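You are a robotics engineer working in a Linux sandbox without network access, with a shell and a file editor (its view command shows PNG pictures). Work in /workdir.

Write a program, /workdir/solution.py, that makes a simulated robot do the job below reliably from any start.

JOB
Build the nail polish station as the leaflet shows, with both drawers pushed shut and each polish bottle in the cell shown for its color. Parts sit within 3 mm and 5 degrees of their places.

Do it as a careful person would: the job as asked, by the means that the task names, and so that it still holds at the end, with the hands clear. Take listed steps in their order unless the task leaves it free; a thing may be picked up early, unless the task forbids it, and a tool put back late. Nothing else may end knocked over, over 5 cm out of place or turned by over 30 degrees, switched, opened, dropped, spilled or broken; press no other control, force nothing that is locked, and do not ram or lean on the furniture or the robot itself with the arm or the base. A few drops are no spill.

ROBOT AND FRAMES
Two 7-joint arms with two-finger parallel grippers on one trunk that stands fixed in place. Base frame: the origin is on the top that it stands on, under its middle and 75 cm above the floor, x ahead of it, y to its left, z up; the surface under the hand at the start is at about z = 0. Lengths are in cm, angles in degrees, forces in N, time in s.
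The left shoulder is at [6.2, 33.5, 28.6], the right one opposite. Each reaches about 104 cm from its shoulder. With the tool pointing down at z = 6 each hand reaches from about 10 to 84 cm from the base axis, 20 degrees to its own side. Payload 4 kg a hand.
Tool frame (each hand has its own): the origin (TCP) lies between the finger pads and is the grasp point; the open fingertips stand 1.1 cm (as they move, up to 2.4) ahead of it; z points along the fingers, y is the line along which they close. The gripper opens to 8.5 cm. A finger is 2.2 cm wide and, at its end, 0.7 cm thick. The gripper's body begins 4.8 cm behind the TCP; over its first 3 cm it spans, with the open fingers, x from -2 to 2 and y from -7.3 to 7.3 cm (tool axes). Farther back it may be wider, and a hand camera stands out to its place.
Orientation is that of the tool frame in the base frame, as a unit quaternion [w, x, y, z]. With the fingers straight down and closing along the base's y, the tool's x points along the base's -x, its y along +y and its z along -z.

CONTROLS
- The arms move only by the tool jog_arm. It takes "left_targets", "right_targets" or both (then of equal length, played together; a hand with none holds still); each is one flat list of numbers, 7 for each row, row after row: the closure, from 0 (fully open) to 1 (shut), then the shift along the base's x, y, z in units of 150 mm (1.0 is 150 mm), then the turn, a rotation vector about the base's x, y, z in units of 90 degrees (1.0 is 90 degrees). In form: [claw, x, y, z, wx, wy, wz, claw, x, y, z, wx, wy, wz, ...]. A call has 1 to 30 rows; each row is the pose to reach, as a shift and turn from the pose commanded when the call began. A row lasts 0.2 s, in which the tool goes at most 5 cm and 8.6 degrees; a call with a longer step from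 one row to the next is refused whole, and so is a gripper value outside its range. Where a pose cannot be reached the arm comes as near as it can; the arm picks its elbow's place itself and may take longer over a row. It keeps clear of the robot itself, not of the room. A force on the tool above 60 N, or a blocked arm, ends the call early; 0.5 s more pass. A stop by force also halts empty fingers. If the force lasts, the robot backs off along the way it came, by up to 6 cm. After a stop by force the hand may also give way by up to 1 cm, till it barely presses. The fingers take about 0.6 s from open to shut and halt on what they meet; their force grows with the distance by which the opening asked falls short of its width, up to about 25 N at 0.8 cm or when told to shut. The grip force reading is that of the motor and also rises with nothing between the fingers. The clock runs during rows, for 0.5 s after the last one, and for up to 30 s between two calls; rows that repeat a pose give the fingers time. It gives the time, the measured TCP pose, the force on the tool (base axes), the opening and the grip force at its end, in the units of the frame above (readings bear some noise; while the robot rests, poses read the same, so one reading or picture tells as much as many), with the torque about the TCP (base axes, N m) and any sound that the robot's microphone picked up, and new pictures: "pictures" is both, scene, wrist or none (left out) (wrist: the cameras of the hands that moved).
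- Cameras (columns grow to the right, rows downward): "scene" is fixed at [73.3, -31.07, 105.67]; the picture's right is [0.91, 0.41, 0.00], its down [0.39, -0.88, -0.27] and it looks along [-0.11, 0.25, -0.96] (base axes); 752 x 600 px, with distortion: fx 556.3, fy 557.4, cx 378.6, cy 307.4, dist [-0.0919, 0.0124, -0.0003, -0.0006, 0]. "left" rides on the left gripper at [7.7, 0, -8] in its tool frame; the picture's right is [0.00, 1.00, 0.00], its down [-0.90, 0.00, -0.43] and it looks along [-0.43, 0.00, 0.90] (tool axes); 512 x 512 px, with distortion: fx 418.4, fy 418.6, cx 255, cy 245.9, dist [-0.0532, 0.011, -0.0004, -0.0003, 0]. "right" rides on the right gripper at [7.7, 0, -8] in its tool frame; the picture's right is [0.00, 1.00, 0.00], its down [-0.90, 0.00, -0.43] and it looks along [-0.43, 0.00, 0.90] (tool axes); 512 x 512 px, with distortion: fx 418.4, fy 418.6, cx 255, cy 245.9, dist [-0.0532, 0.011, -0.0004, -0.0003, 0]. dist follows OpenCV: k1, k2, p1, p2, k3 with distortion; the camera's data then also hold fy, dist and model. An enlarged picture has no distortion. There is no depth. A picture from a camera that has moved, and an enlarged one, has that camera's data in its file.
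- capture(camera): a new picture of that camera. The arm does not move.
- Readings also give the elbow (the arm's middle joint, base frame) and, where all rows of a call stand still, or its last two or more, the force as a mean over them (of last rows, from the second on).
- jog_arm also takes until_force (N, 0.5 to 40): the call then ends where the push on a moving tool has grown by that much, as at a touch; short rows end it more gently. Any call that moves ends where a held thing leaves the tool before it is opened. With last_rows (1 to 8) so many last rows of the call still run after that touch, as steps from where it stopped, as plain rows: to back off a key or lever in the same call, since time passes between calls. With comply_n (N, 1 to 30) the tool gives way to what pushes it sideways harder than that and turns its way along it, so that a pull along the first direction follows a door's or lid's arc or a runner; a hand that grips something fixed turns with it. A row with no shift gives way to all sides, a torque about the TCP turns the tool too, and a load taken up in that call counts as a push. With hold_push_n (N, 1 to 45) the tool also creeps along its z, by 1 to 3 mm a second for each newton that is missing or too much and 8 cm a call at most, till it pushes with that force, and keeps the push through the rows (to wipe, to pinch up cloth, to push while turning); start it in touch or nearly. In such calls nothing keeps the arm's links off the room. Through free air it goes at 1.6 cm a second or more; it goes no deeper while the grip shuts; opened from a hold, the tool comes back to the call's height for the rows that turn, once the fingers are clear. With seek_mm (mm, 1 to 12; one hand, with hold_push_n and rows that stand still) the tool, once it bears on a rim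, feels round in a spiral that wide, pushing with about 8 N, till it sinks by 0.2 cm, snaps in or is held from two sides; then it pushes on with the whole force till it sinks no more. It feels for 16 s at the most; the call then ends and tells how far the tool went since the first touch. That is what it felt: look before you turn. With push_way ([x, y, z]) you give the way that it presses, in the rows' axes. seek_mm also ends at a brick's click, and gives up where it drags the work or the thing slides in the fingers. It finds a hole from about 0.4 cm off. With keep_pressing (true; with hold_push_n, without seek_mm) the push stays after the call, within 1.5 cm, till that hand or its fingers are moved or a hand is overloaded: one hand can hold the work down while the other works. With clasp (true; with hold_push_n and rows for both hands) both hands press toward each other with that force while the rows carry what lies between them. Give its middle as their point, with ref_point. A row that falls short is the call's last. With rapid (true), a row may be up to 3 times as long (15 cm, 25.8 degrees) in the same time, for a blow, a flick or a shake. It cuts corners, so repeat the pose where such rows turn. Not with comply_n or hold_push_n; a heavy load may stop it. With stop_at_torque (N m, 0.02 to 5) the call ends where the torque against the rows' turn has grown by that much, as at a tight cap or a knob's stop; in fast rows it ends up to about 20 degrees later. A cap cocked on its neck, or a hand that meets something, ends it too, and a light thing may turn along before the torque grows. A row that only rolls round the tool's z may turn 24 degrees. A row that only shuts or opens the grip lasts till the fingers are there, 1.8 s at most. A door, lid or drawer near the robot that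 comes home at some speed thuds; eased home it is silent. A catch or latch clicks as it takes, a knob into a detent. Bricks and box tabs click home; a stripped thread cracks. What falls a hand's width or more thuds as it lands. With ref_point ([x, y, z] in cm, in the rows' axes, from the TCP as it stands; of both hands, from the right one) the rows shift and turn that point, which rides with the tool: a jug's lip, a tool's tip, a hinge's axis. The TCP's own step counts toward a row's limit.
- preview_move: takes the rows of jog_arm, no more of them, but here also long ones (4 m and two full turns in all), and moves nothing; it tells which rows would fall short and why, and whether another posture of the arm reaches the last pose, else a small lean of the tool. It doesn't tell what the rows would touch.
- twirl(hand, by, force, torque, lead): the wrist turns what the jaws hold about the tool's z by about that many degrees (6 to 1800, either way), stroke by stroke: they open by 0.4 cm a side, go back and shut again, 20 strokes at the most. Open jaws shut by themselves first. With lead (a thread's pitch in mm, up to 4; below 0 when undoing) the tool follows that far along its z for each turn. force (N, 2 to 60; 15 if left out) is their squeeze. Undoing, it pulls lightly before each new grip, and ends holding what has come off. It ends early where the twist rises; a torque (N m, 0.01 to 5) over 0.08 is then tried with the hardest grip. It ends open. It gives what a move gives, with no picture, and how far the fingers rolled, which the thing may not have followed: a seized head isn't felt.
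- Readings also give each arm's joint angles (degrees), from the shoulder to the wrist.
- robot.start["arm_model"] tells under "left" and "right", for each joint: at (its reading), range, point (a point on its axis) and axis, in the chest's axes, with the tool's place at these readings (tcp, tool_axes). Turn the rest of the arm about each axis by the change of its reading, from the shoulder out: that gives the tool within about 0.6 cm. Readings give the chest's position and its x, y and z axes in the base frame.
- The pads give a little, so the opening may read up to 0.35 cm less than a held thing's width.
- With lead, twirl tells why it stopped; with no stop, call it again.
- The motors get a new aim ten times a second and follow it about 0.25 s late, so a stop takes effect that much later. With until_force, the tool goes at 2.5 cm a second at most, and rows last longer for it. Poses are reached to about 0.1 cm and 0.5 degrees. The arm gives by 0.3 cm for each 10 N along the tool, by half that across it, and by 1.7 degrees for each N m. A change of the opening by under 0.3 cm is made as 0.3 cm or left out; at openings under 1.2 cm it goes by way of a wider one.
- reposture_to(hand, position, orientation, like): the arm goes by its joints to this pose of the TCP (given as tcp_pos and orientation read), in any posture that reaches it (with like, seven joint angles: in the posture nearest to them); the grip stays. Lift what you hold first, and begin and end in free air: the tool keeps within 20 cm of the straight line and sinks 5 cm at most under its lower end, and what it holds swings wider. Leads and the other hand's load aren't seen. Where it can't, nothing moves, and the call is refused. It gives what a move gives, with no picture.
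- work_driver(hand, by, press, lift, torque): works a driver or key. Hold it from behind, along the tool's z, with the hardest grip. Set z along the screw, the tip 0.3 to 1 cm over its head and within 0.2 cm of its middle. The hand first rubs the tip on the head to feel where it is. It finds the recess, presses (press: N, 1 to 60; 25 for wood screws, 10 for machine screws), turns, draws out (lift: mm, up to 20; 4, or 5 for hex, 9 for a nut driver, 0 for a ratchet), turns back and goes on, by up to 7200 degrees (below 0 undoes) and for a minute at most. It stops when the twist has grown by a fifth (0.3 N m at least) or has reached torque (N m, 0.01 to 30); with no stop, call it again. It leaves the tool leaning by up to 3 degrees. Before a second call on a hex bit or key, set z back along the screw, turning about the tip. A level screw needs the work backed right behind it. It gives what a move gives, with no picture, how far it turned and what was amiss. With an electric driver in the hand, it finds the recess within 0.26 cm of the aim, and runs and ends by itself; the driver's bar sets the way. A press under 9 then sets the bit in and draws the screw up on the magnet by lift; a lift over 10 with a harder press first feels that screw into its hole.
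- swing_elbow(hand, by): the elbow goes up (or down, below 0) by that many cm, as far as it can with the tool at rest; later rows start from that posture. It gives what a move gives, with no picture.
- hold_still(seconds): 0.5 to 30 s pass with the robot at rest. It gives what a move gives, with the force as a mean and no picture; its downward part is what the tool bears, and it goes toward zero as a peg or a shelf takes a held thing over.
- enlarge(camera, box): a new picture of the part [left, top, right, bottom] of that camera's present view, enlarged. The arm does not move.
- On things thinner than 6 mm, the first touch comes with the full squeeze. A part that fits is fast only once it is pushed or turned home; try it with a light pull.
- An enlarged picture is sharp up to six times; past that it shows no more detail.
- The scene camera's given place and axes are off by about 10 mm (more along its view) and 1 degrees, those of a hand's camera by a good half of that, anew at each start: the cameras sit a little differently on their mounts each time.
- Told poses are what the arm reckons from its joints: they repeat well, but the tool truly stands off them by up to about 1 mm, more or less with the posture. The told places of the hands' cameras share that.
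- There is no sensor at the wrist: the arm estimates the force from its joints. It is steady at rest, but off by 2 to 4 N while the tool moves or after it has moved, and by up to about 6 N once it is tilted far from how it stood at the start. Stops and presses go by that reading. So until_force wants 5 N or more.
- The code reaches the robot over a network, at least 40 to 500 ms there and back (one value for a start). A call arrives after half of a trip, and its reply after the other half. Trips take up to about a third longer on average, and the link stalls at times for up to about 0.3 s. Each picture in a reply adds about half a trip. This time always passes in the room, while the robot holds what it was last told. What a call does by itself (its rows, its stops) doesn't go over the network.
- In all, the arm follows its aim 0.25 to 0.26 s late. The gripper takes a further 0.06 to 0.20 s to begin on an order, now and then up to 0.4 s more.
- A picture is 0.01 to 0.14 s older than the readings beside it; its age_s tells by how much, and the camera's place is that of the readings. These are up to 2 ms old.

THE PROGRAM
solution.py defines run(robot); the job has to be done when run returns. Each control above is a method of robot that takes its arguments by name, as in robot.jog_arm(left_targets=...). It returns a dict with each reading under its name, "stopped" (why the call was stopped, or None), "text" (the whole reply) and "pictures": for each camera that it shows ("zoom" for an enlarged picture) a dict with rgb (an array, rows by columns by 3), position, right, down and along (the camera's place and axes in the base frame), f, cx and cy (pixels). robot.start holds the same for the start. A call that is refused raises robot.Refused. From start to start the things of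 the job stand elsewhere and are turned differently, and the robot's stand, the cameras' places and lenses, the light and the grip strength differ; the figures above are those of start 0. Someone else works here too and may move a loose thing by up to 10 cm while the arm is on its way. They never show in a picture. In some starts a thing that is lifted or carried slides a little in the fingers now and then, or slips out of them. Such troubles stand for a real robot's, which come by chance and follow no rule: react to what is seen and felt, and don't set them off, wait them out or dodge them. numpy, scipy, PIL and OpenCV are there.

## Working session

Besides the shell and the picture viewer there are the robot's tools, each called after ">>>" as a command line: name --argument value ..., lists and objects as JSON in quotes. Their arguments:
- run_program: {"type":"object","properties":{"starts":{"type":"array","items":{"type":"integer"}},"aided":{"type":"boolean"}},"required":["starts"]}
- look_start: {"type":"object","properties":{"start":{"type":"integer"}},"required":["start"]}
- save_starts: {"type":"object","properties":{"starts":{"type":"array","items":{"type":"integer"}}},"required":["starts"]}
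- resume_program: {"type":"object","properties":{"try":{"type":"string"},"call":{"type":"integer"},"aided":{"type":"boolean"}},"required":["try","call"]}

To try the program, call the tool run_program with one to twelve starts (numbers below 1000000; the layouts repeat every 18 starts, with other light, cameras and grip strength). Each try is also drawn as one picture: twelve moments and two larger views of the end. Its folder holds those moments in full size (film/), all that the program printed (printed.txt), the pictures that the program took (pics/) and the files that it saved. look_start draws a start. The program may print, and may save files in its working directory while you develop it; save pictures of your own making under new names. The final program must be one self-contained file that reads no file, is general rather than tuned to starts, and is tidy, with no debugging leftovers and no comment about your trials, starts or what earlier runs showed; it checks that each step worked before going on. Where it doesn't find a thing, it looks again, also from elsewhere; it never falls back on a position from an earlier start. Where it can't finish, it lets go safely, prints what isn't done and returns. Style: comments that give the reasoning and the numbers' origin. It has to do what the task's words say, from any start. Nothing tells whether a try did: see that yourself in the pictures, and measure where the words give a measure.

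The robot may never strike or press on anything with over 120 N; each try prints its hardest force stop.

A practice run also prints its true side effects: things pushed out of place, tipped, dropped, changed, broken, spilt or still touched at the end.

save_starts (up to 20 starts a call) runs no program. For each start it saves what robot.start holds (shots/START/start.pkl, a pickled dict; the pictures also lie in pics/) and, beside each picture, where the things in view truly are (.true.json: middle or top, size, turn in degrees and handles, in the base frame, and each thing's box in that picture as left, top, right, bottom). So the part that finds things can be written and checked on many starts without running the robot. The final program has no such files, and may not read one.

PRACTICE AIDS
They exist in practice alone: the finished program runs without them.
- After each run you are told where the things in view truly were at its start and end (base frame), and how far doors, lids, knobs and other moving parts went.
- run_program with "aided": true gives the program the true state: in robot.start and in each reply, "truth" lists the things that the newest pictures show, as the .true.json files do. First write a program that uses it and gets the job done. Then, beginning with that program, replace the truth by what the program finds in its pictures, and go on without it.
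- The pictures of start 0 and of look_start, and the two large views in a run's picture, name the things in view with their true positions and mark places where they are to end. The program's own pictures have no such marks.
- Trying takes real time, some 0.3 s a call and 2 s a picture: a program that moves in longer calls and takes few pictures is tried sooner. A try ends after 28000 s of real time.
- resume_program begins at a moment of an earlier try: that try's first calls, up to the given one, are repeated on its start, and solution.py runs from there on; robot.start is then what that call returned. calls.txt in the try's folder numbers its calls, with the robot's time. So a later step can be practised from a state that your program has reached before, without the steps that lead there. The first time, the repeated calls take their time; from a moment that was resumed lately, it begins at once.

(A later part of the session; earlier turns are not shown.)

```bash
cd /workdir && cat src/d_arm.py src/e_room.py src/f_look.py
```

```text
# --------------------------------------------------------------------------
# The arms: reach, outline and motion.
# --------------------------------------------------------------------------

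FULL_GAP = 8.52
DOWN = turn('y', 180)       # fingers straight down, closing along y
CAMERA = shift(7.68, 0, -8.02) @ turn('z', 90) @ turn('x', -25.46)     # in the tool frame


def fingertip(gap):
    """How far the fingertips stand ahead of the TCP: the fingers swing on an arc."""
    return float(np.interp(gap, (0, 1.7, 4.3, 6.5, FULL_GAP), (2.42, 2.4, 2.2, 1.8, 1.1)))


@functools.lru_cache
def finger_boxes(gap):
    """Pads, fingers and their links as a staircase of boxes, measured in side views."""
    half, tip = gap / 2, fingertip(gap)
    knee, top = half + 3.5, 6.5 + 0.11 * gap
    steps = [(1.1, half, half + 0.65, tip - 3.75, tip), (1.1, half, half + 1.35, tip - 3.9, tip - 0.7),
             (1.5, half, half + 2.4, tip - 4.4, tip - 3.75), (1.6, half, knee, tip - 5.5, tip - 4.3),
             (2.0, half / 2, (2 * knee + top) / 3, tip - 7, tip - 5.5),
             (2.0, 0, (knee + 2 * top) / 3, tip - 8.5, min(tip - 7, -4.8)), (2.0, 0, top, -10, tip - 8.5)]
    return Shape([[(-x, x), sorted((side * y0, side * y1)), (z0, z1)]
                  for x, y0, y1, z0, z1 in steps for side in (-1, 1)]).boxes


# The gripper's body, the box opposite the camera, the camera, and the arm's own camera housing.
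HAND_BOXES = Shape([[(-3.8, 3.8), (-4, 4), (-22, -10)], [(-5.8, -3), (-1.8, 1.8), (-12.3, -8.1)],
                    [(3.5, 9.9), (-1.8, 1.8), (-12.5, -8.3)], [(3, 8.2), (-5.2, 5.2), (-18, -13.5)]]).boxes


def open_pads():
    """The edges of the open pads that a hand's own camera sees: their pale sides, and their rubber faces."""
    shape = Shape([], spacing=0.08)
    for side in (-1, 1):
        for x, y, outward, polarity in ((1.1, 4.39, -1, 1), (1.1, 4.91, 1, 1), (-1.1, FULL_GAP / 2, -1, -1)):
            shape.edge((x, side * y, -2.3), (x, side * y, -0.3), (0, side * outward, 0), polarity)
        shape.edge((1.1, side * 4.39, -2.65), (1.1, side * 4.91, -2.65), (0, 0, -1), 1)
    shape.spacing = 0.02    # the rounded tips are short, but nothing else shows the camera's twist so well
    for side in (-1, 1):
        shape.edge((0.93, side * 4.33, 0.94), (0.93, side * 4.91, 0.94), (0, 0, 1))
    return shape


OPEN_PADS = open_pads()
LINK_RADIUS = 5.0       # the arm's links are 9.2 cm thick


def box_points(boxes, spacing):
    """Points on the boxes' faces."""
    clouds = []
    for low, high in boxes:
        lines = [np.linspace(a, b, int(np.ceil((b - a) / spacing)) + 1) for a, b in zip(low, high)]
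        grid = np.stack(np.meshgrid(*lines), axis=-1).reshape(-1, 3)
        clouds.append(grid[np.any((grid == low) | (grid == high), axis=1)])
    return np.concatenate(clouds)


def box_distance(points, pose, boxes):
    """Distance of each point from the nearest of the boxes; below 0 inside one."""
    local = apply(inverse(pose), points)[..., None, :]
    out = np.maximum(boxes[:, 0] - local, local - boxes[:, 1])
    return (np.linalg.norm(np.maximum(out, 0), axis=-1) + np.minimum(out.max(axis=-1), 0)).min(axis=-1)


class Chain:
    """Forward and inverse kinematics of one arm, for many poses at once."""

    def __init__(self, model, chest):
        self.rest = np.array(model['at'])
        self.limits = np.array(model['range'])
        self.points = apply(chest, model['point'])
        self.axes = np.array(model['axis']) @ chest[:3, :3].T
        self.tool = chest @ make_pose(model['tcp'], np.array(model['tool_axes']).T)
        self.shoulder = self.points[1]
        self.wrist_back = np.linalg.norm(self.points[5] - self.tool[:3, 3])

    def forward(self, joints):
        """Tool poses, and the joints' places and axes, for rows of joint angles."""
        joints = np.atleast_2d(joints)
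        frame = np.tile(np.eye(4), (len(joints), 1, 1))
        points, axes = np.zeros((2, len(joints), 7, 3))
        for i, (point, axis) in enumerate(zip(self.points, self.axes)):
            points[:, i] = frame[:, :3, :3] @ point + frame[:, :3, 3]
            axes[:, i] = frame[:, :3, :3] @ axis
            link = np.tile(np.eye(4), (len(joints), 1, 1))
            link[:, :3, :3] = Rotation.from_rotvec(np.outer(joints[:, i] - self.rest[i], axis),
                                                   degrees=True).as_matrix()
            link[:, :3, 3] = point - link[:, :3, :3] @ point
            frame = frame @ link
        return frame @ self.tool, points, axes

    def solve(self, targets, near=None):
        """Elbow-up joint angles for the tool poses, and the degrees each has to spare (< 0: none)."""
        targets = np.array(targets).reshape(-1, 4, 4)
        if near is None:
            reach = targets[:, :3, 3] - self.wrist_back * targets[:, :3, 2] - self.shoulder
            joints = np.tile([0.0, 35, 0, 85, 0, 60, 0], (len(targets), 1))
            joints[:, 0] = np.degrees(np.arctan2(reach[:, 1], reach[:, 0])) * self.axes[0, 2]
            tool, _, axes = self.forward(joints)    # roll the last joint as near as it gets
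            joints[:, 6] = np.degrees(np.arctan2(
                np.sum(np.cross(tool[:, :3, 1], targets[:, :3, 1]) * axes[:, 6], axis=1),
                np.sum(tool[:, :3, 1] * targets[:, :3, 1], axis=1)))
        else:
            joints = np.array(np.broadcast_to(near, (len(targets), 7)), float)
        lever = 30.0    # cm of shift that count as much as a radian of turn
        for _ in range(24):
            tool, points, axes = self.forward(joints)
            spin = Rotation.from_matrix(targets[:, :3, :3] @ tool[:, :3, :3].transpose(0, 2, 1))
            miss = np.c_[(targets[:, :3, 3] - tool[:, :3, 3]) / lever, spin.as_rotvec()]
            jacobian = np.concatenate([np.cross(axes, tool[:, None, :3, 3] - points) / lever, axes], axis=2)
            solver = jacobian @ np.linalg.inv(jacobian.transpose(0, 2, 1) @ jacobian + 1e-3 * np.eye(6))
            # The spare freedom untwists the upper arm and the forearm, which keeps the elbow up.
            wish = -np.radians(joints) * [0, 0, 0.3, 0, 0.1, 0, 0]
            left = miss - np.einsum('nji,nj->ni', jacobian, wish)
            change = np.degrees(wish + np.einsum('nji,ni->nj', solver, left))
            joints += change / np.maximum(1, np.abs(change).max(axis=1, keepdims=True) / 25)
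        if near is None:
            joints = (joints + 180) % 360 - 180
        spare = np.minimum(joints - self.limits[:, 0], self.limits[:, 1] - joints)
        spare[:, 3] = np.minimum(spare[:, 3], joints[:, 3] - 12)    # a stretched elbow follows badly
        return joints, np.where(np.linalg.norm(miss, axis=1) < 0.01, spare.min(axis=1), -1.0)

    def spheres(self, joints):
        """Centres of spheres along the links, from the foot to the wrist, for rows of joint angles."""
        _, points, _ = self.forward(joints)
        corners = points[:, [0, 1, 3, 5, 6]]
        corners[:, 0, 2] = LINK_RADIUS
        corners[:, 4] = (2 * corners[:, 4] + corners[:, 3]) / 3
        share = np.linspace(0, 1, 7)[1:, None]
        return np.concatenate([corners[:, :1]] + [a[:, None] + share * (b - a)[:, None] for a, b in
                              zip(corners.transpose(1, 0, 2), corners.transpose(1, 0, 2)[1:])], axis=1)


class Hand:
    """One arm with its gripper and camera."""

    def __init__(self, link, name):
        self.link, self.name = link, name
        start = link.readings
        chest = make_pose(start['chest position'], np.array(start['chest axes']).T)
        self.chain = Chain(start['arm_model'][name], chest)
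        self.side = 1 if name == 'left' else -1
        self.mount = Estimate(np.eye(4), (0.6, 0.6, 0.6, 0.6, 0.6, 0.6))
        self.posture, self.bent = np.zeros(7), self.mount
        self.cast = np.ones(3)
        self.closure = 0.0
        self.offset = np.zeros(6)
        self.aimed = self.told  # the pose last commanded
        self.held = None        # the thing in the fingers
        self.grip = None        # how it was taken
        self.slip = None        # how it has slid between the pads since
        self.in_hand = None     # its pose in the tool frame

    def reading(self, name):
        return np.array(self.link.readings[f'{self.name}_{name}'])

    @property
    def joints(self):
        return self.reading('joint angles')

    @property
    def gap(self):
        return float(self.reading('finger_gap'))

    @property
    def told(self):
        w, x, y, z = self.reading('orientation')
        return make_pose(self.reading('tcp_pos'), Rotation.from_quat([x, y, z, w]).as_matrix())

    @property
    def tool(self):
        """The tool's pose in the frame that the camera measures things in."""
        return stepped(self.told, self.offset)

    def picture(self, box=None):
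        # Each posture bends the arm a little differently, so each has its own copy of the mount.
        if np.abs(self.joints - self.posture).max() > 0.3:
            self.posture, self.bent = self.joints, self.mount
        self.bent = Estimate(self.bent.pose, [0.15] * 3 + [0.2] * 3)
        view = self.link.picture(self.name, self.bent, self.cast, box)
        # The told camera and the told tool disagree by a millimetre or two, slowly varying with
        # the posture. Steering by the camera's account cancels that against what it sees.
        self.offset = step_between(self.told, view.told @ inverse(CAMERA))
        return view

    def rows(self, steps, **options):
        """Play rows of (shift, turn) from the present aim. Returns why it stopped, or None."""
        flat = [float(value) for six in steps for value in (self.closure, *six[:3] / 15, *six[3:] / 90)]
        stopped = self.link.call('jog_arm', **{f'{self.name}_targets': flat}, **options)['stopped']
        return self.note_aim(stepped(self.aimed, steps[-1]), stopped)

    def note_aim(self, aim, stopped):
        # The tool scatters by 0.3 mm about its aim, so the aim is the steadier one to step from.
        distance, angle = apart(aim, self.told)
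        self.aimed = self.told if stopped or distance > 0.7 or angle > 3 else aim
        return stopped

    def nudge(self, six, pace=3.0, **options):
        """Go straight by a shift and a turn, pace cm (or 2.5 times as many degrees) a row."""
        six = np.r_[six, np.zeros(6 - len(six))]
        count = int(max(1, np.ceil(np.linalg.norm(six[:3]) / pace),
                        np.ceil(np.linalg.norm(six[3:]) / min(2.5 * pace, 8))))
        for first in range(0, count, 30):
            stopped = self.rows([six * (k + 1) / count for k in range(min(30, count - first))], **options)
            if stopped:
                return stopped
        return None

    def line(self, target, pace=3.0, **options):
        return self.nudge(step_between(stepped(self.aimed, self.offset), target), pace, **options)

    def glide(self, poses, **options):
        """Go through up to 30 poses, a row each."""
        return self.rows([step_between(stepped(self.aimed, self.offset), pose) for pose in poses], **options)

    def swing(self, target, joints):
        """Go by the joints to a pose, in the posture given."""
        aim = stepped(target, -self.offset)
        x, y, z, w = Rotation.from_matrix(aim[:3, :3]).as_quat()
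        try:
            reply = self.link.call('reposture_to', hand=self.name, position=aim[:3, 3].tolist(),
                                   orientation=[float(w), float(x), float(y), float(z)],
                                   like=[float(angle) for angle in joints])
            return self.note_aim(aim, reply['stopped'])
        except self.link.robot.Refused:
            # The arc has been checked for room, so it can be gone in straight pieces, feeling the way.
            TRACE('refused', None, [], self.joints, joints)  # DEV
            arc = np.linspace(self.joints, joints, int(np.abs(joints - self.joints).max() / 15) + 2)
            for pose in [*self.chain.forward(arc)[0][1:-1], target]:
                if stopped := self.line(pose, until_force=20):
                    return stopped
            return None

    def set_gap(self, gap):
        self.closure = float(np.clip(1 - gap / FULL_GAP, 0, 1))
        self.rows([np.zeros(6)] * 2)


class Link:
    """The robot's calls, with the newest of all readings."""

    def __init__(self, robot):
        self.robot = robot
        self.readings = dict(robot.start)

    def call(self, name, **arguments):
        reply = getattr(self.robot, name)(**arguments)
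        self.readings.update(reply)
        return reply

    def picture(self, camera, mount, cast, box=None):
        if box is None:
            return View(self.call('capture', camera=camera)['pictures'][camera], mount, cast)
        reply = self.call('enlarge', camera=camera, box=[int(round(value)) for value in box])
        return View(reply['pictures']['zoom'], mount, cast)


# --------------------------------------------------------------------------
# Keeping clear: of the things on the table, and of the other arm.
# --------------------------------------------------------------------------

class Trouble(Exception):
    """A step didn't go as planned. The message says how."""


class NoGrip(Trouble):
    """A thing can't be moved along any of these ways, as things stand."""

    def __init__(self, thing, ways):
        super().__init__(f'no grip on the {thing.name} suits both where it is and where it goes')
        self.thing, self.ways = thing, ways


@functools.lru_cache
def hand_points(gap, spacing):
    """Points on the hand, and the extra room that each wants: the body more than the fingers."""
    points = np.r_[box_points(finger_boxes(gap), spacing), box_points(HAND_BOXES, 2.5 * spacing)]
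    return points, np.interp(points[:, 2], (-9, -3), (0.6, 0.0))


class Body:
    """An arm with its hand and load, in one posture or in a row of them, as points with radii."""

    def __init__(self, hand, joints, tools=None, gap=None, load=None):
        joints = np.atleast_2d(joints)
        self.tools = hand.chain.forward(joints)[0] if tools is None else np.reshape(tools, (-1, 4, 4))
        self.links = hand.chain.spheres(joints)
        self.gap = round(hand.gap if gap is None else gap, 1)
        self.load = load    # (shape, its pose in the tool frame)

    def points(self, spacing, first_link=0):
        own, radii = hand_points(self.gap, spacing)
        if self.load:
            carried = apply(self.load[1], box_points(self.load[0].boxes, 1.5 * spacing))
            own, radii = np.r_[own, carried], np.r_[radii, np.zeros(len(carried))]
        placed = own @ self.tools[:, :3, :3].transpose(0, 2, 1) + self.tools[:, None, :3, 3]
        links = self.links[:, first_link:]
        radii = np.r_[radii, np.full(links.shape[1], LINK_RADIUS + 1)]
        return np.concatenate([placed, links], axis=1).reshape(-1, 3), np.tile(radii, len(links))

    def from_things(self, things, spacing=0.6):
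        """The least room to the table and to the things, in cm; anything over 4 counts as 4."""
        points, radii = self.points(spacing, first_link=10)     # from near the elbow: the shoulder stays put
        least = min(4.0, (points[:, 2] - radii).min())
        for thing in things:
            near = np.linalg.norm(points - thing.middle, axis=1) < thing.radius + radii + least
            if near.any():
                least = min(least, (box_distance(points[near], thing.pose, thing.shape.boxes) - radii[near]).min())
        return least

    def from_body(self, other):
        (mine, my_radii), (theirs, their_radii) = self.points(4.0), other.points(4.0)
        return (cdist(mine, theirs) - my_radii[:, None] - their_radii).min()


ARMS_APART = 3.0    # cm between the two arms' models; the robot stops an arm that comes too near
SPARE = 4.0         # degrees to keep from a joint's limit


class Room:
    """The things on the table and the two hands, which it moves about without touching anything."""

    def __init__(self, robot):
        self.link = Link(robot)
        self.hands = [Hand(self.link, name) for name in ('left', 'right')]
        post = Shape([[around(0, 11), around(0, 11), (0, 32)]])
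        self.trunk = [Thing('mast', Shape([[around(0, 13), around(0, 13), (0, 110)]]), np.eye(4))]
        self.trunk += [Thing('arm foot', post, shift(*hand.chain.shoulder[:2])) for hand in self.hands]
        self.things = list(self.trunk)

    def other(self, hand):
        return self.hands[hand is self.hands[0]]

    def body(self, hand, joints=None, tools=None):
        """The arm as it is now, or with its present opening and load in other postures."""
        load = hand.held and (hand.held.shape, hand.in_hand)
        return Body(hand, hand.joints if joints is None else joints, tools, load=load)

    def hand_with(self, thing):
        return next((hand for hand in self.hands if hand.held is thing), None)

    def standing(self, *but):
        """The things that no hand holds."""
        return [thing for thing in self.things if thing not in but and not self.hand_with(thing)]

    def route(self, hand, target):
        """A clear way to target: straight up, over by the joints, straight down. None if there is none."""
        here, things, other = hand.tool, self.standing(), self.body(self.other(hand))
        (last,), (spare,) = hand.chain.solve(target)
        if spare < 0:
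            return None
        # A hand that is already closer to something than the margins allow must still get away.
        now = self.body(hand)
        margin, berth = min(0.3, now.from_things(things, 1.2) - 0.2), min(1.5, now.from_body(other) - 1)

        def leg(low, joints, height):
            """The top of the climb from a pose, drawn in toward the shoulder as reach demands."""
            if height <= low[2, 3]:
                return low, joints
            inward = unit(hand.chain.shoulder[:2] - low[:2, 3])
            for drawn in (0, 6, 12, -8):
                poses = between(low, shift(*drawn * inward, height - low[2, 3]) @ low, 2.5)
                path, spares = hand.chain.solve(poses, joints)
                body = self.body(hand, path[1:], poses[1:])
                if spares[1:].min() > 0 and body.from_things(things, 1.2) > margin and body.from_body(other) > berth:
                    return poses[-1], path[-1]
            return None, None

        def clear(first, second):
            """Whether a swing has room. The robot keeps clear of its trunk by itself, so that needs less."""
            path = np.linspace(first, second, int(np.abs(second - first).max() / 3) + 2)
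            body = self.body(hand, path)
            if body.from_body(other) < berth:
                return False
            return (body.from_things([thing for thing in things if thing not in self.trunk], 1.5) > 2.0
                    and body.from_things(self.trunk, 4) > -0.5)

        climbs = []
        for height in (0, 14, 20, 26, 33, 40, 48):
            (out, first), (over, second) = leg(here, hand.joints, height), leg(target, last, height)
            if out is not None and over is not None:
                climbs.append((out, over, first, second))
                if clear(first, second):
                    return out, over, [first, second]
        # Failing that, by way of an upright hand high up, out in front of the shoulder.
        vias, spares = hand.chain.solve([shift(*hand.chain.shoulder[:2]) @ turn('z', heading) @ shift(reach, 0, 38)
                                         @ turn('z', 180) @ DOWN for heading in (0, -40, 40) for reach in (45, 30)])
        for (out, over, first, second), via in itertools.product(climbs, vias[spares > SPARE]):
            via = np.r_[via[:6], (first[6] + second[6]) / 2]
            if clear(first, via) and clear(via, second):
                return out, over, [first, via, second]
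        return None

    def travel(self, hand, target):
        """Take the hand to a pose in free air. The other arm makes way if it has to."""
        way = self.route(hand, target)
        other = self.other(hand)
        if way is None and not other.held and not self.parked(other):
            self.park(other)
            way = self.route(hand, target)
        if way is None:
            raise Trouble(f'there is no clear way for the {hand.name} hand')
        out, over, corners = way
        stopped = None
        if apart(hand.tool, out)[0] > 0.5:
            stopped = hand.line(out)
        # In pieces of 60 degrees at the shoulder, the arc stays within what one call allows.
        postures = np.concatenate([np.linspace(first, second, int(abs(second[0] - first[0]) / 60) + 2)[1:]
                                   for first, second in zip(corners, corners[1:])])
        for pose, joints in zip([*hand.chain.forward(postures)[0][:-1], over], postures):
            stopped = stopped or hand.swing(pose, joints)
        if not stopped and apart(over, target)[0] > 0.1:
            stopped = hand.line(target)
        if stopped:
            raise Trouble(f'the {hand.name} arm was stopped: {stopped}')

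    @staticmethod
    def rest(hand):
        """Beside its own shoulder, where the arm hides nothing of the table from the scene camera."""
        return shift(26, 46 * hand.side, 38) @ turn('z', 180) @ DOWN

    def parked(self, hand):
        return apart(hand.tool, self.rest(hand))[0] < 3

    def park(self, hand):
        if not self.parked(hand):
            self.travel(hand, self.rest(hand))


# --------------------------------------------------------------------------
# Aiming the cameras.
# --------------------------------------------------------------------------

def camera_on(point, azimuth, elevation, distance, roll=0):
    """The tool pose whose camera looks down at point, heading along azimuth."""
    camera = (turn('z', azimuth) @ turn('y', elevation - 90) @ turn('z', roll)
              @ turn('y', 25.46) @ DOWN @ CAMERA)
    # The point is to show a little above the picture's middle, clear of the fingers.
    camera[:3, 3] = point - distance * camera[:3, :3] @ unit((0, -0.1, 1))
    return camera @ inverse(CAMERA)


def frame_on(view, points):
    """The square of a view's pixels that holds the points, for an enlarged picture."""
    pixels = np.clip(view.project(points), 0, view.size)
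    low, high = pixels.min(axis=0), pixels.max(axis=0)
    side = np.clip(1.15 * (high - low).max() + 16, view.size.min() / 5, view.size.min())
    corner = np.clip((low + high - side) / 2, 0, view.size - side)
    return [*corner, *(corner + side)]


class Looker(Room):
    """A room with cameras: the scene camera (hand None), and one on each hand."""

    def __init__(self, robot):
        super().__init__(robot)
        self.scene_mount = Estimate(np.eye(4), (1, 1, 2, 1, 1, 1))
        self.scene_cast = np.ones(3)
        mounts = {'scene': self.scene_mount, **{hand.name: hand.mount for hand in self.hands}}
        self.lenses = {name: View(robot.start['pictures'][name], mount) for name, mount in mounts.items()}

    def picture(self, hand=None, box=None):
        """A picture that knows where the robot itself is in the way."""
        if hand:
            view = hand.picture(box)
        else:
            mount = Estimate(self.scene_mount.pose, (0.3, 0.3, 0.3, 0.15, 0.15, 0.3))
            view = self.link.picture('scene', mount, self.scene_cast, box)
        for arm in self.hands:
            view.blockers.append((arm.tool, finger_boxes(round(arm.gap, 1))))
            if arm is not hand:
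                links = arm.chain.spheres(arm.joints)[0]
                view.blockers += [(arm.tool, HAND_BOXES),
                                  (np.eye(4), np.stack([links - LINK_RADIUS, links + LINK_RADIUS], axis=1))]
        return view

    def close_up(self, hand, points):
        """A picture of the points, enlarged where that gains anything."""
        lens = self.lenses[hand.name if hand else 'scene']
        if hand:
            lens.told = hand.tool @ CAMERA
        box = frame_on(lens, points)
        return self.picture(hand, box if box[2] - box[0] < 0.8 * lens.size.min() else None)

    def viewpoints(self, hand, points, elevations, distances, busy=(), merit=None, ignore=()):
        """Tool poses from which the hand's camera sees the points, the best first.

        busy are postures that the other arm will take meanwhile; the last of them blocks the view.
        merit rates a camera's place beyond what it sees of the points.
        """
        centre = (points.min(axis=0) + points.max(axis=0)) / 2
        poses = [camera_on(centre, azimuth, elevation, distance, roll) for azimuth in range(0, 360, 20)
                 for elevation in elevations for distance in distances for roll in (0, 90, 180, 270)]
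        ray = apply(inverse(hand.tool @ CAMERA), centre)
        if ray[2] < max(distances) + 5 and np.all(np.abs(ray[:2] / ray[2] + (0, 0.1)) < 0.2):
            poses.append(hand.tool)     # it may do to stay
        joints, spare = hand.chain.solve(poses)
        screens = [(thing.pose, thing.shape.boxes) for thing in self.standing(*ignore)
                   if np.linalg.norm(thing.middle - centre) < thing.radius + max(distances)]
        screens += [(body.tools[-1], np.r_[finger_boxes(body.gap), HAND_BOXES]) for body in busy[-1:]]
        scores, seen = np.full(len(poses), -np.inf), {}
        for i in np.flatnonzero(spare > SPARE):
            eye = (poses[i] @ CAMERA)[:3, 3]
            place = tuple(np.round(eye / 4))
            if place not in seen:
                seen[place] = 1 - np.any([hidden(points, eye, *screen) for screen in screens], axis=0).mean()
            way = np.abs(joints[i] - hand.joints).max()
            scores[i] = (seen[place] + (merit(eye) if merit else 0) + min(spare[i], 20) / 200
                         - way / 1000 + 0.1 * (way < 3))
        for i in np.argsort(-scores)[:np.isfinite(scores).sum()]:
            body = self.body(hand, joints[i], poses[i]) if hand.held else Body(hand, joints[i], poses[i], FULL_GAP)
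            if (all(body.from_body(other) > ARMS_APART for other in busy)
                    and body.from_things(self.standing(), 1.5) > 3):
                yield poses[i]

    def go_and_see(self, hand, viewpoints):
        """Take the hand to the first of the viewpoints that it has a way to. False if there is none."""
        for pose in itertools.islice(viewpoints, 6):
            if apart(hand.tool, pose)[0] > 0.5:
                if not self.route(hand, pose):
                    continue
                self.travel(hand, pose)
            if hand.closure and not hand.held:      # open fingers hide less
                hand.set_gap(FULL_GAP)
            return True
        return False
```

```bash
cd /workdir && cat src/i_plan.py
```

```text
# --------------------------------------------------------------------------
# Choosing a hand and a grip that work both where a thing is and where it has to go.
# --------------------------------------------------------------------------

class Grip:
    """A way to hold a thing, given by the pose of the shut fingertips in the thing's frame."""

    def __init__(self, tips, width, cost):
        self.tool = backed(tips, fingertip(width))
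        self.width, self.cost = width, cost
        self.opening = min(width + 1.6, FULL_GAP)       # 8 mm a side: several times the cameras' error


def wall_grips(spots, width, tilts):
    """Grips from above on a wall along the x of each (pose, cost) spot, with the camera to either side.

    Flat pads leave one freedom, the tilt along the wall. It lends reach and gets around tall things.
    """
    return [Grip(pose @ turn('y', tilt) @ turn('z', flip) @ DOWN, width, cost + abs(tilt) / 30)
            for pose, cost in spots for tilt in tilts for flip in (0, 180)]


def plate_grips(shape, places, bite):
    _, thickness, height = shape.size
    return wall_grips([(shift(x, 0, height - bite), abs(x) / 5) for x in places], thickness, range(-36, 37, 12))


GRIPS = {
    SHORT_PANEL: plate_grips(SHORT_PANEL, (0, -2, 2), 2.4),
    LONG_PANEL: plate_grips(LONG_PANEL, (0, -2.6, 2.6, -5, 5), 2.4),
    # The dividers are held between their crossings, where the fingers have a cell to go into.
    # In the rack the long one stands so near the mirror that only its ends can be got at.
    LONG_DIVIDER: plate_grips(LONG_DIVIDER, (-2.1, 2.1, -5.6, 5.6, -6.3, 6.3, -7.0, 7.0, -7.7, 7.7), 1.1),
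    SHORT_DIVIDER: plate_grips(SHORT_DIVIDER, (-2.1, 2.1), 1.7),
    MIRROR: plate_grips(MIRROR, (0, -2.5, 2.5), 2.6),
    TRAY: (wall_grips([(shift(0, 4.425, 1.7), 0)], 2.85, range(-24, 25, 12))
           + wall_grips([(shift(0, -5.425, 1.7), 1.5)], 0.85, range(-24, 25, 12))),
    # Near its front, a drawer can be slid in half way before the hand comes up against the tray.
    DRAWER: (wall_grips([(shift(x, -2.9, 1.5) @ turn('z', 90), 0) for x in (-3.8, 3.8)], 0.4, range(-24, 25, 12))
             + wall_grips([(shift(x, -4.8, 1.5), 1.0) for x in (-2.2, 2.2)], 0.4, range(-24, 25, 12))),
    # A bottle is held by its cap. The steep tilts take a lying one so that it can be stood up.
    BOTTLE: ([Grip(shift(0, 0, 4.9) @ turn('y', tilt) @ DOWN, 1.45, abs(tilt) / 30) for tilt in (0, -15, 15)]
             + [Grip(shift(0, 0, 5.7) @ turn('y', tilt) @ DOWN @ shift(0, 0, 0.75), 1.45, abs(tilt) / 30)
                for tilt in (-30, 30, -40, 40, -50, 50, -60, 60)]
             + [Grip(shift(0, 0, 5.7) @ turn('y', tilt) @ DOWN @ shift(0, 0, 0.5), 1.45, 3.5) for tilt in (-75, 75, -90, 90)]
             + [Grip(shift(0, 0, 2.0) @ turn('y', tilt) @ DOWN @ shift(0, 0, 0.7), 3.4, 3.0)
                for tilt in (-90, 90, -110, 110, -130, 130)]
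             # End to end, for one that lies along something tall.
             + [Grip(shift(0, 0, 3.6) @ turn('y', 90) @ turn('z', flip) @ DOWN @ shift(0, 0, 0.7), 7.2, 4.0)
                for flip in (-90, 90)]),
}


def pinches(plate, floor):
    """Grips from above on the two long edges of a plate that has fallen over."""
    length, up = plate.shape.size[0], plate.pose[2, :3]
    frame = shift(*plate.shape.middle) @ turn('x', np.degrees(np.arctan2(-up[1], up[2])))
    width, sunk = np.ptp(apply(inverse(plate.pose @ frame), plate.corners)[:, 1]), floor - plate.corners[:, 2].min()
    if lean_of(plate.pose) < 30 or width > FULL_GAP - 1 or sunk > 0.3:      # an edge down in a slot gives no hold
        return []
    depth = plate.corners[:, 2].min() + max(sunk, 0) - plate.middle[2]
    return wall_grips([(frame @ shift(x, 0, depth), abs(x) / 5) for x in np.linspace(0.8 - length / 2, length / 2 - 0.8, 7)],
                      width, (0,))


HOVER = 9.0     # how far back along its fingers the hand stops to look, and how high it lifts
RETREAT = 7.0   # how far it draws back after letting go
STAND_OFF = 14.0    # how far back a hand is clear of the other one at a handover
LANES = Shape([[(-10, 10), (-19.5, -6), (1.5, 10)]]).boxes      # in front of the base: the way in for the drawers
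STATION = Shape([[around(0, 20), around(0, 13.7), (0, 10)], [around(0, 14.5), (-3.5, 2.5), (0, 14)]])    # with its bottles


def twins(shape, pose):
    """The poses that look just like the one given."""
    step = 15 if shape is BOTTLE else 360 if shape in (TRAY, DRAWER) else 180
    return np.array([pose @ turn('z', spin) for spin in range(0, 360, step)])


class Plan:
    """hand takes the thing, which lies at start, with grip; pick and place are the arm doing the two ends.

    way is the index of the way along which the thing goes, or for a handover the Meeting.
    """

    def __init__(self, hand, grip, start, way, pick, place, cost):
        self.hand, self.grip, self.start, self.way = hand, grip, start, way
        self.pick, self.place, self.cost = pick, place, cost


# Where the giving hand holds a thing out, and the grip that the other hand takes on that twin of it.
Meeting = collections.namedtuple('Meeting', 'tool twin grip')


def room_between(giver, taker, relative):
    """The least room between two hands with these grips, while one comes in and the other one leaves."""
    points = apply(relative, hand_points(round(taker.opening, 1), 1.0)[0])
    points = np.concatenate([points, points - 4 * relative[:3, 2], points - 8 * relative[:3, 2], points + 4 * UP])
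    return box_distance(points, np.eye(4), np.r_[finger_boxes(round(giver.opening, 1)), HAND_BOXES]).min()


class Planner(Surveyor):
    """Weighs the ways to move a thing by reach, by the tool's lean and by the room they leave."""

    @staticmethod
    def postures(hand, tools):
        """Joint angles and costs for an array of short runs of tool poses; inf where out of reach."""
        runs = tools.reshape(-1, *tools.shape[-3:])
        joints, costs = np.zeros(runs.shape[:2] + (7,)), np.full(len(runs), np.inf)
        lean = np.degrees(np.arccos(np.clip(-runs[:, 0, 2, 2], -1, 1)))
        wrists = runs[:, 0, :3, 3] - hand.chain.wrist_back * runs[:, 0, :3, 2]
        worth = (lean < 63) & (np.linalg.norm(wrists - hand.chain.shoulder, axis=1) < 80)
        if worth.any():
            solved, spare = hand.chain.solve(runs[worth])
            joints[worth] = solved.reshape(-1, runs.shape[1], 7)
            spare = spare.reshape(-1, runs.shape[1]).min(axis=1)
            smooth = np.ptp(joints[worth], axis=1).max(axis=1) < 60     # no joint wraps round on the way
            costs[worth] = np.where(smooth & (spare > SPARE), np.maximum(22 - spare, 0) / 12 + lean[worth] / 60, np.inf)
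        return joints.reshape(*tools.shape[:-2], 7), costs.reshape(tools.shape[:-3])

    @staticmethod
    def roomiest(hand, tools, joints, costs, gap, things, limit):
        """Of the runs, the (cost, index, body) that is cheapest once lack of room is added to its cost."""
        best = (limit, None, None)
        for i in np.argsort(costs)[:40]:
            if costs[i] >= best[0]:
                break
            body = Body(hand, joints[i], tools[i], gap)
            room = body.from_things(things)
            cost = costs[i] + 5 * max(0.7 - room, 0)
            if room > 0.15 and cost < best[0]:
                best = (cost, i, body)
        return best

    def best_run(self, tools, gap, things, extra=0.0):
        """The hand that does one of the runs of tool poses best, that run's index, and the arm on it; or None."""
        best, limit = None, np.inf
        for hand in self.hands:
            joints, costs = self.postures(hand, tools)
            costs += extra + np.abs(joints[:, 0] - hand.joints).max(axis=1) / 200
            limit, index, body = self.roomiest(hand, tools, joints, costs, gap, things, limit)
            best = (hand, index, body) if body else best
        return best

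    def picks(self, thing):
        """For each hand and grip: the least that the pick can cost, and its runs for the thing's twins."""
        options, grips = [], GRIPS[thing.shape] + (pinches(thing, self.floor_at(*thing.middle[:2])) if thing.shape in PLATES else [])
        for hand in self.hands:
            grasps = twins(thing.shape, thing.pose) @ np.array([grip.tool for grip in grips])[:, None]
            # A pinch goes right down to the table, so the check ends 3 mm short.
            tools = np.stack([raised(grasps, HOVER), raised(grasps, HOVER / 3), backed(grasps, HOVER),
                              backed(grasps, HOVER / 3), backed(grasps, 0.3)], axis=2)
            joints, costs = self.postures(hand, tools)
            costs += np.abs(joints[:, :, -1] - hand.joints).max(axis=2) / 600      # short swings save time
            options += [(grip.cost + runs[2].min(), hand, grip, runs) for grip, *runs in zip(grips, tools, joints, costs)]
        return sorted(options, key=lambda option: option[0])

    def holds(self, thing, others):
        """Each pick that has room among the others: cost, hand, grip, the twin taken, its pose in the hand, the arm."""
        for _, hand, grip, runs in self.picks(thing):
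            cost, start, pick = self.roomiest(hand, *runs, grip.opening, others, np.inf)
            if pick:
                yield grip.cost + cost, hand, grip, twins(thing.shape, thing.pose)[start], inverse(grip.tool), pick

    def placer(self, thing, ways, others):
        """A function that finds the best of the ways for a hand with a grip: its cost, its index, the arm on it."""
        outline = box_points(thing.shape.boxes, 0.8)
        loose = [other for other in others if other.shape not in (RACK, MAT) and not self.in_station(other)]
        blocked = [np.inf if any(box_distance(apply(pose, outline), other.pose, other.shape.boxes).min() < 0.4
                                 for pose in way for other in loose
                                 if np.linalg.norm(other.middle - pose[:3, 3]) < other.radius + 2 * thing.radius)
                   else 0.0 for way in ways]

        def placing(hand, grip, in_hand, posture, limit=np.inf):
            tools = ways @ inverse(in_hand)
            tools = np.concatenate([backed(tools[:, -1:], RETREAT), backed(tools[:, -1:], RETREAT / 3), tools], axis=1)
            joints, costs = self.postures(hand, tools)
            costs += blocked + np.abs(joints[:, -1] - posture).max(axis=1) / 400
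            return self.roomiest(hand, tools, joints, costs, grip.opening, others, limit)
        return placing

    def plan(self, thing, ways, without=()):
        """The best Plan to take the thing along one of the ways (rows of its poses), or None."""
        others = self.standing(thing, *without)
        placing = self.placer(thing, ways, others)
        if hand := self.hand_with(thing):
            cost, way, place = placing(hand, hand.grip, hand.in_hand, hand.joints)
            return place and Plan(hand, hand.grip, thing.pose, way, self.body(hand), place, cost)
        best, limit = None, np.inf
        for least, hand, grip, runs in self.picks(thing):
            if least >= limit:
                break
            first, start, pick = self.roomiest(hand, *runs, grip.opening, others, limit - grip.cost)
            if pick:
                second, way, place = placing(hand, grip, inverse(grip.tool), runs[1][start, -1],
                                             limit - grip.cost - first)
                if place:
                    limit = grip.cost + first + second
                    best = Plan(hand, grip, twins(thing.shape, thing.pose)[start], way, pick, place, limit)
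        return best

    def plan_handover(self, thing, ways, without=()):
        """The best Plan by which one hand takes the thing as it lies, and the other gets a grip for the ways."""
        others = self.standing(thing, *without)
        placing = self.placer(thing, ways, others)
        if hand := self.hand_with(thing):
            holds = [(0.0, hand, hand.grip, thing.pose, hand.in_hand, self.body(hand))]
        else:
            holds = list(self.holds(thing, others))
        pairs = []
        for taker in {self.other(hold[1]) for hold in holds}:
            for grip in GRIPS[thing.shape]:
                cost, _, place = placing(taker, grip, inverse(grip.tool), taker.joints)
                pairs += [(hold[0] + grip.cost + cost, hold, grip, place) for hold in holds if place and hold[1] is not taker]
        spins = twins(thing.shape, np.eye(4))[::3 if thing.shape is BOTTLE else 1]
        for cost, (_, giver, first, start, in_hand, pick), grip, place in sorted(pairs, key=lambda pair: pair[0])[:400]:
            rooms = [room_between(first, grip, in_hand @ spin @ grip.tool) for spin in spins]
            for i in np.argsort(rooms)[::-1]:
                if rooms[i] > 1.0 and (tool := self.meeting_place(giver, in_hand @ spins[i] @ grip.tool, others)) is not None:
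                    return Plan(giver, first, start, Meeting(tool, spins[i], grip), pick, place, cost)
        return None

    def meeting_place(self, giver, relative, others):
        """The giver's best pose for a handover in which the taker's tool is at relative to it, or None."""
        down, across = unit(UP + relative[:3, 2]), unit(UP - relative[:3, 2])
        # The two tools make a V over the middle of the table, each on its own arm's side.
        vee = make_pose(relative[:3, 3] / 2, np.stack([np.cross(across, -down), across, -down], axis=1))
        places = shift(47, 0, 27) @ turn('z', 90 + 90 * giver.side) @ moves(x=(8, 8), rx=(15, 15), ry=(20, 20), rz=(60, 30))
        tools, costs, bodies = places @ inverse(vee), 0.0, []
        for hand, poses in ((giver, tools), (self.other(giver), tools @ relative)):
            runs = np.stack([poses, backed(poses, HOVER), backed(poses, STAND_OFF)], axis=1)
            joints, cost = self.postures(hand, runs)
            costs = costs + cost
            bodies.append((hand, joints, runs))
        for i in np.argsort(costs)[:5]:
            if np.isfinite(costs[i]) and all(Body(hand, joints[i], runs[i]).from_things(others, 1.5) > 2
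                                             for hand, joints, runs in bodies):
                return tools[i]
        return None

    def free_spots(self, thing):
        """Roomy, flat places for the thing, spread over the table."""
        reach = np.linalg.norm(thing.corners[:, :2] - thing.middle[:2], axis=1).max()
        spots = np.array([(x, y, 0.5) for x in range(16, 80, 2) for y in range(-60, 60, 2)])
        rim = box_distance(spots, self.mat.pose, MAT.boxes * (1, 1, 100) - (0, 0, 40))
        spots = spots[[self.within_table(spot) > reach for spot in spots] & (np.abs(rim) > reach + 0.5)] + 2 * UP
        room = np.min([box_distance(spots, other.pose, other.shape.boxes) for other in self.standing(thing, self.mat)], axis=0) - reach
        from_base = box_distance(spots, self.base.pose, BASE.boxes) - reach
        good = (room > 3) & (from_base > 6) & (box_distance(spots, self.base.pose, LANES) > reach + 2)
        chosen = []
        for i in np.argsort(from_base / 15 - np.minimum(room, 9)):
            if (good[i] or not good.any() and room[i] > 0.5) and all(np.linalg.norm(spots[i] - spot) > 6 for spot in chosen):
                chosen.append(spots[i])
        return [shift(x, y, self.floor_at(x, y)) for x, y, _ in chosen[:8]]

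    def within_table(self, point):
        """How far a point is inside the outline of mat, rack and leaflet. All that is table."""
        corners = np.concatenate([thing.corners[:, :2] for thing in (self.mat, self.rack, self.leaflet)])
        return cv2.pointPolygonTest(cv2.convexHull(np.float32(corners)), (float(point[0]), float(point[1])), True)

    def in_station(self, thing):
        return thing is self.base or thing.holder is not None and self.in_station(thing.holder)
```

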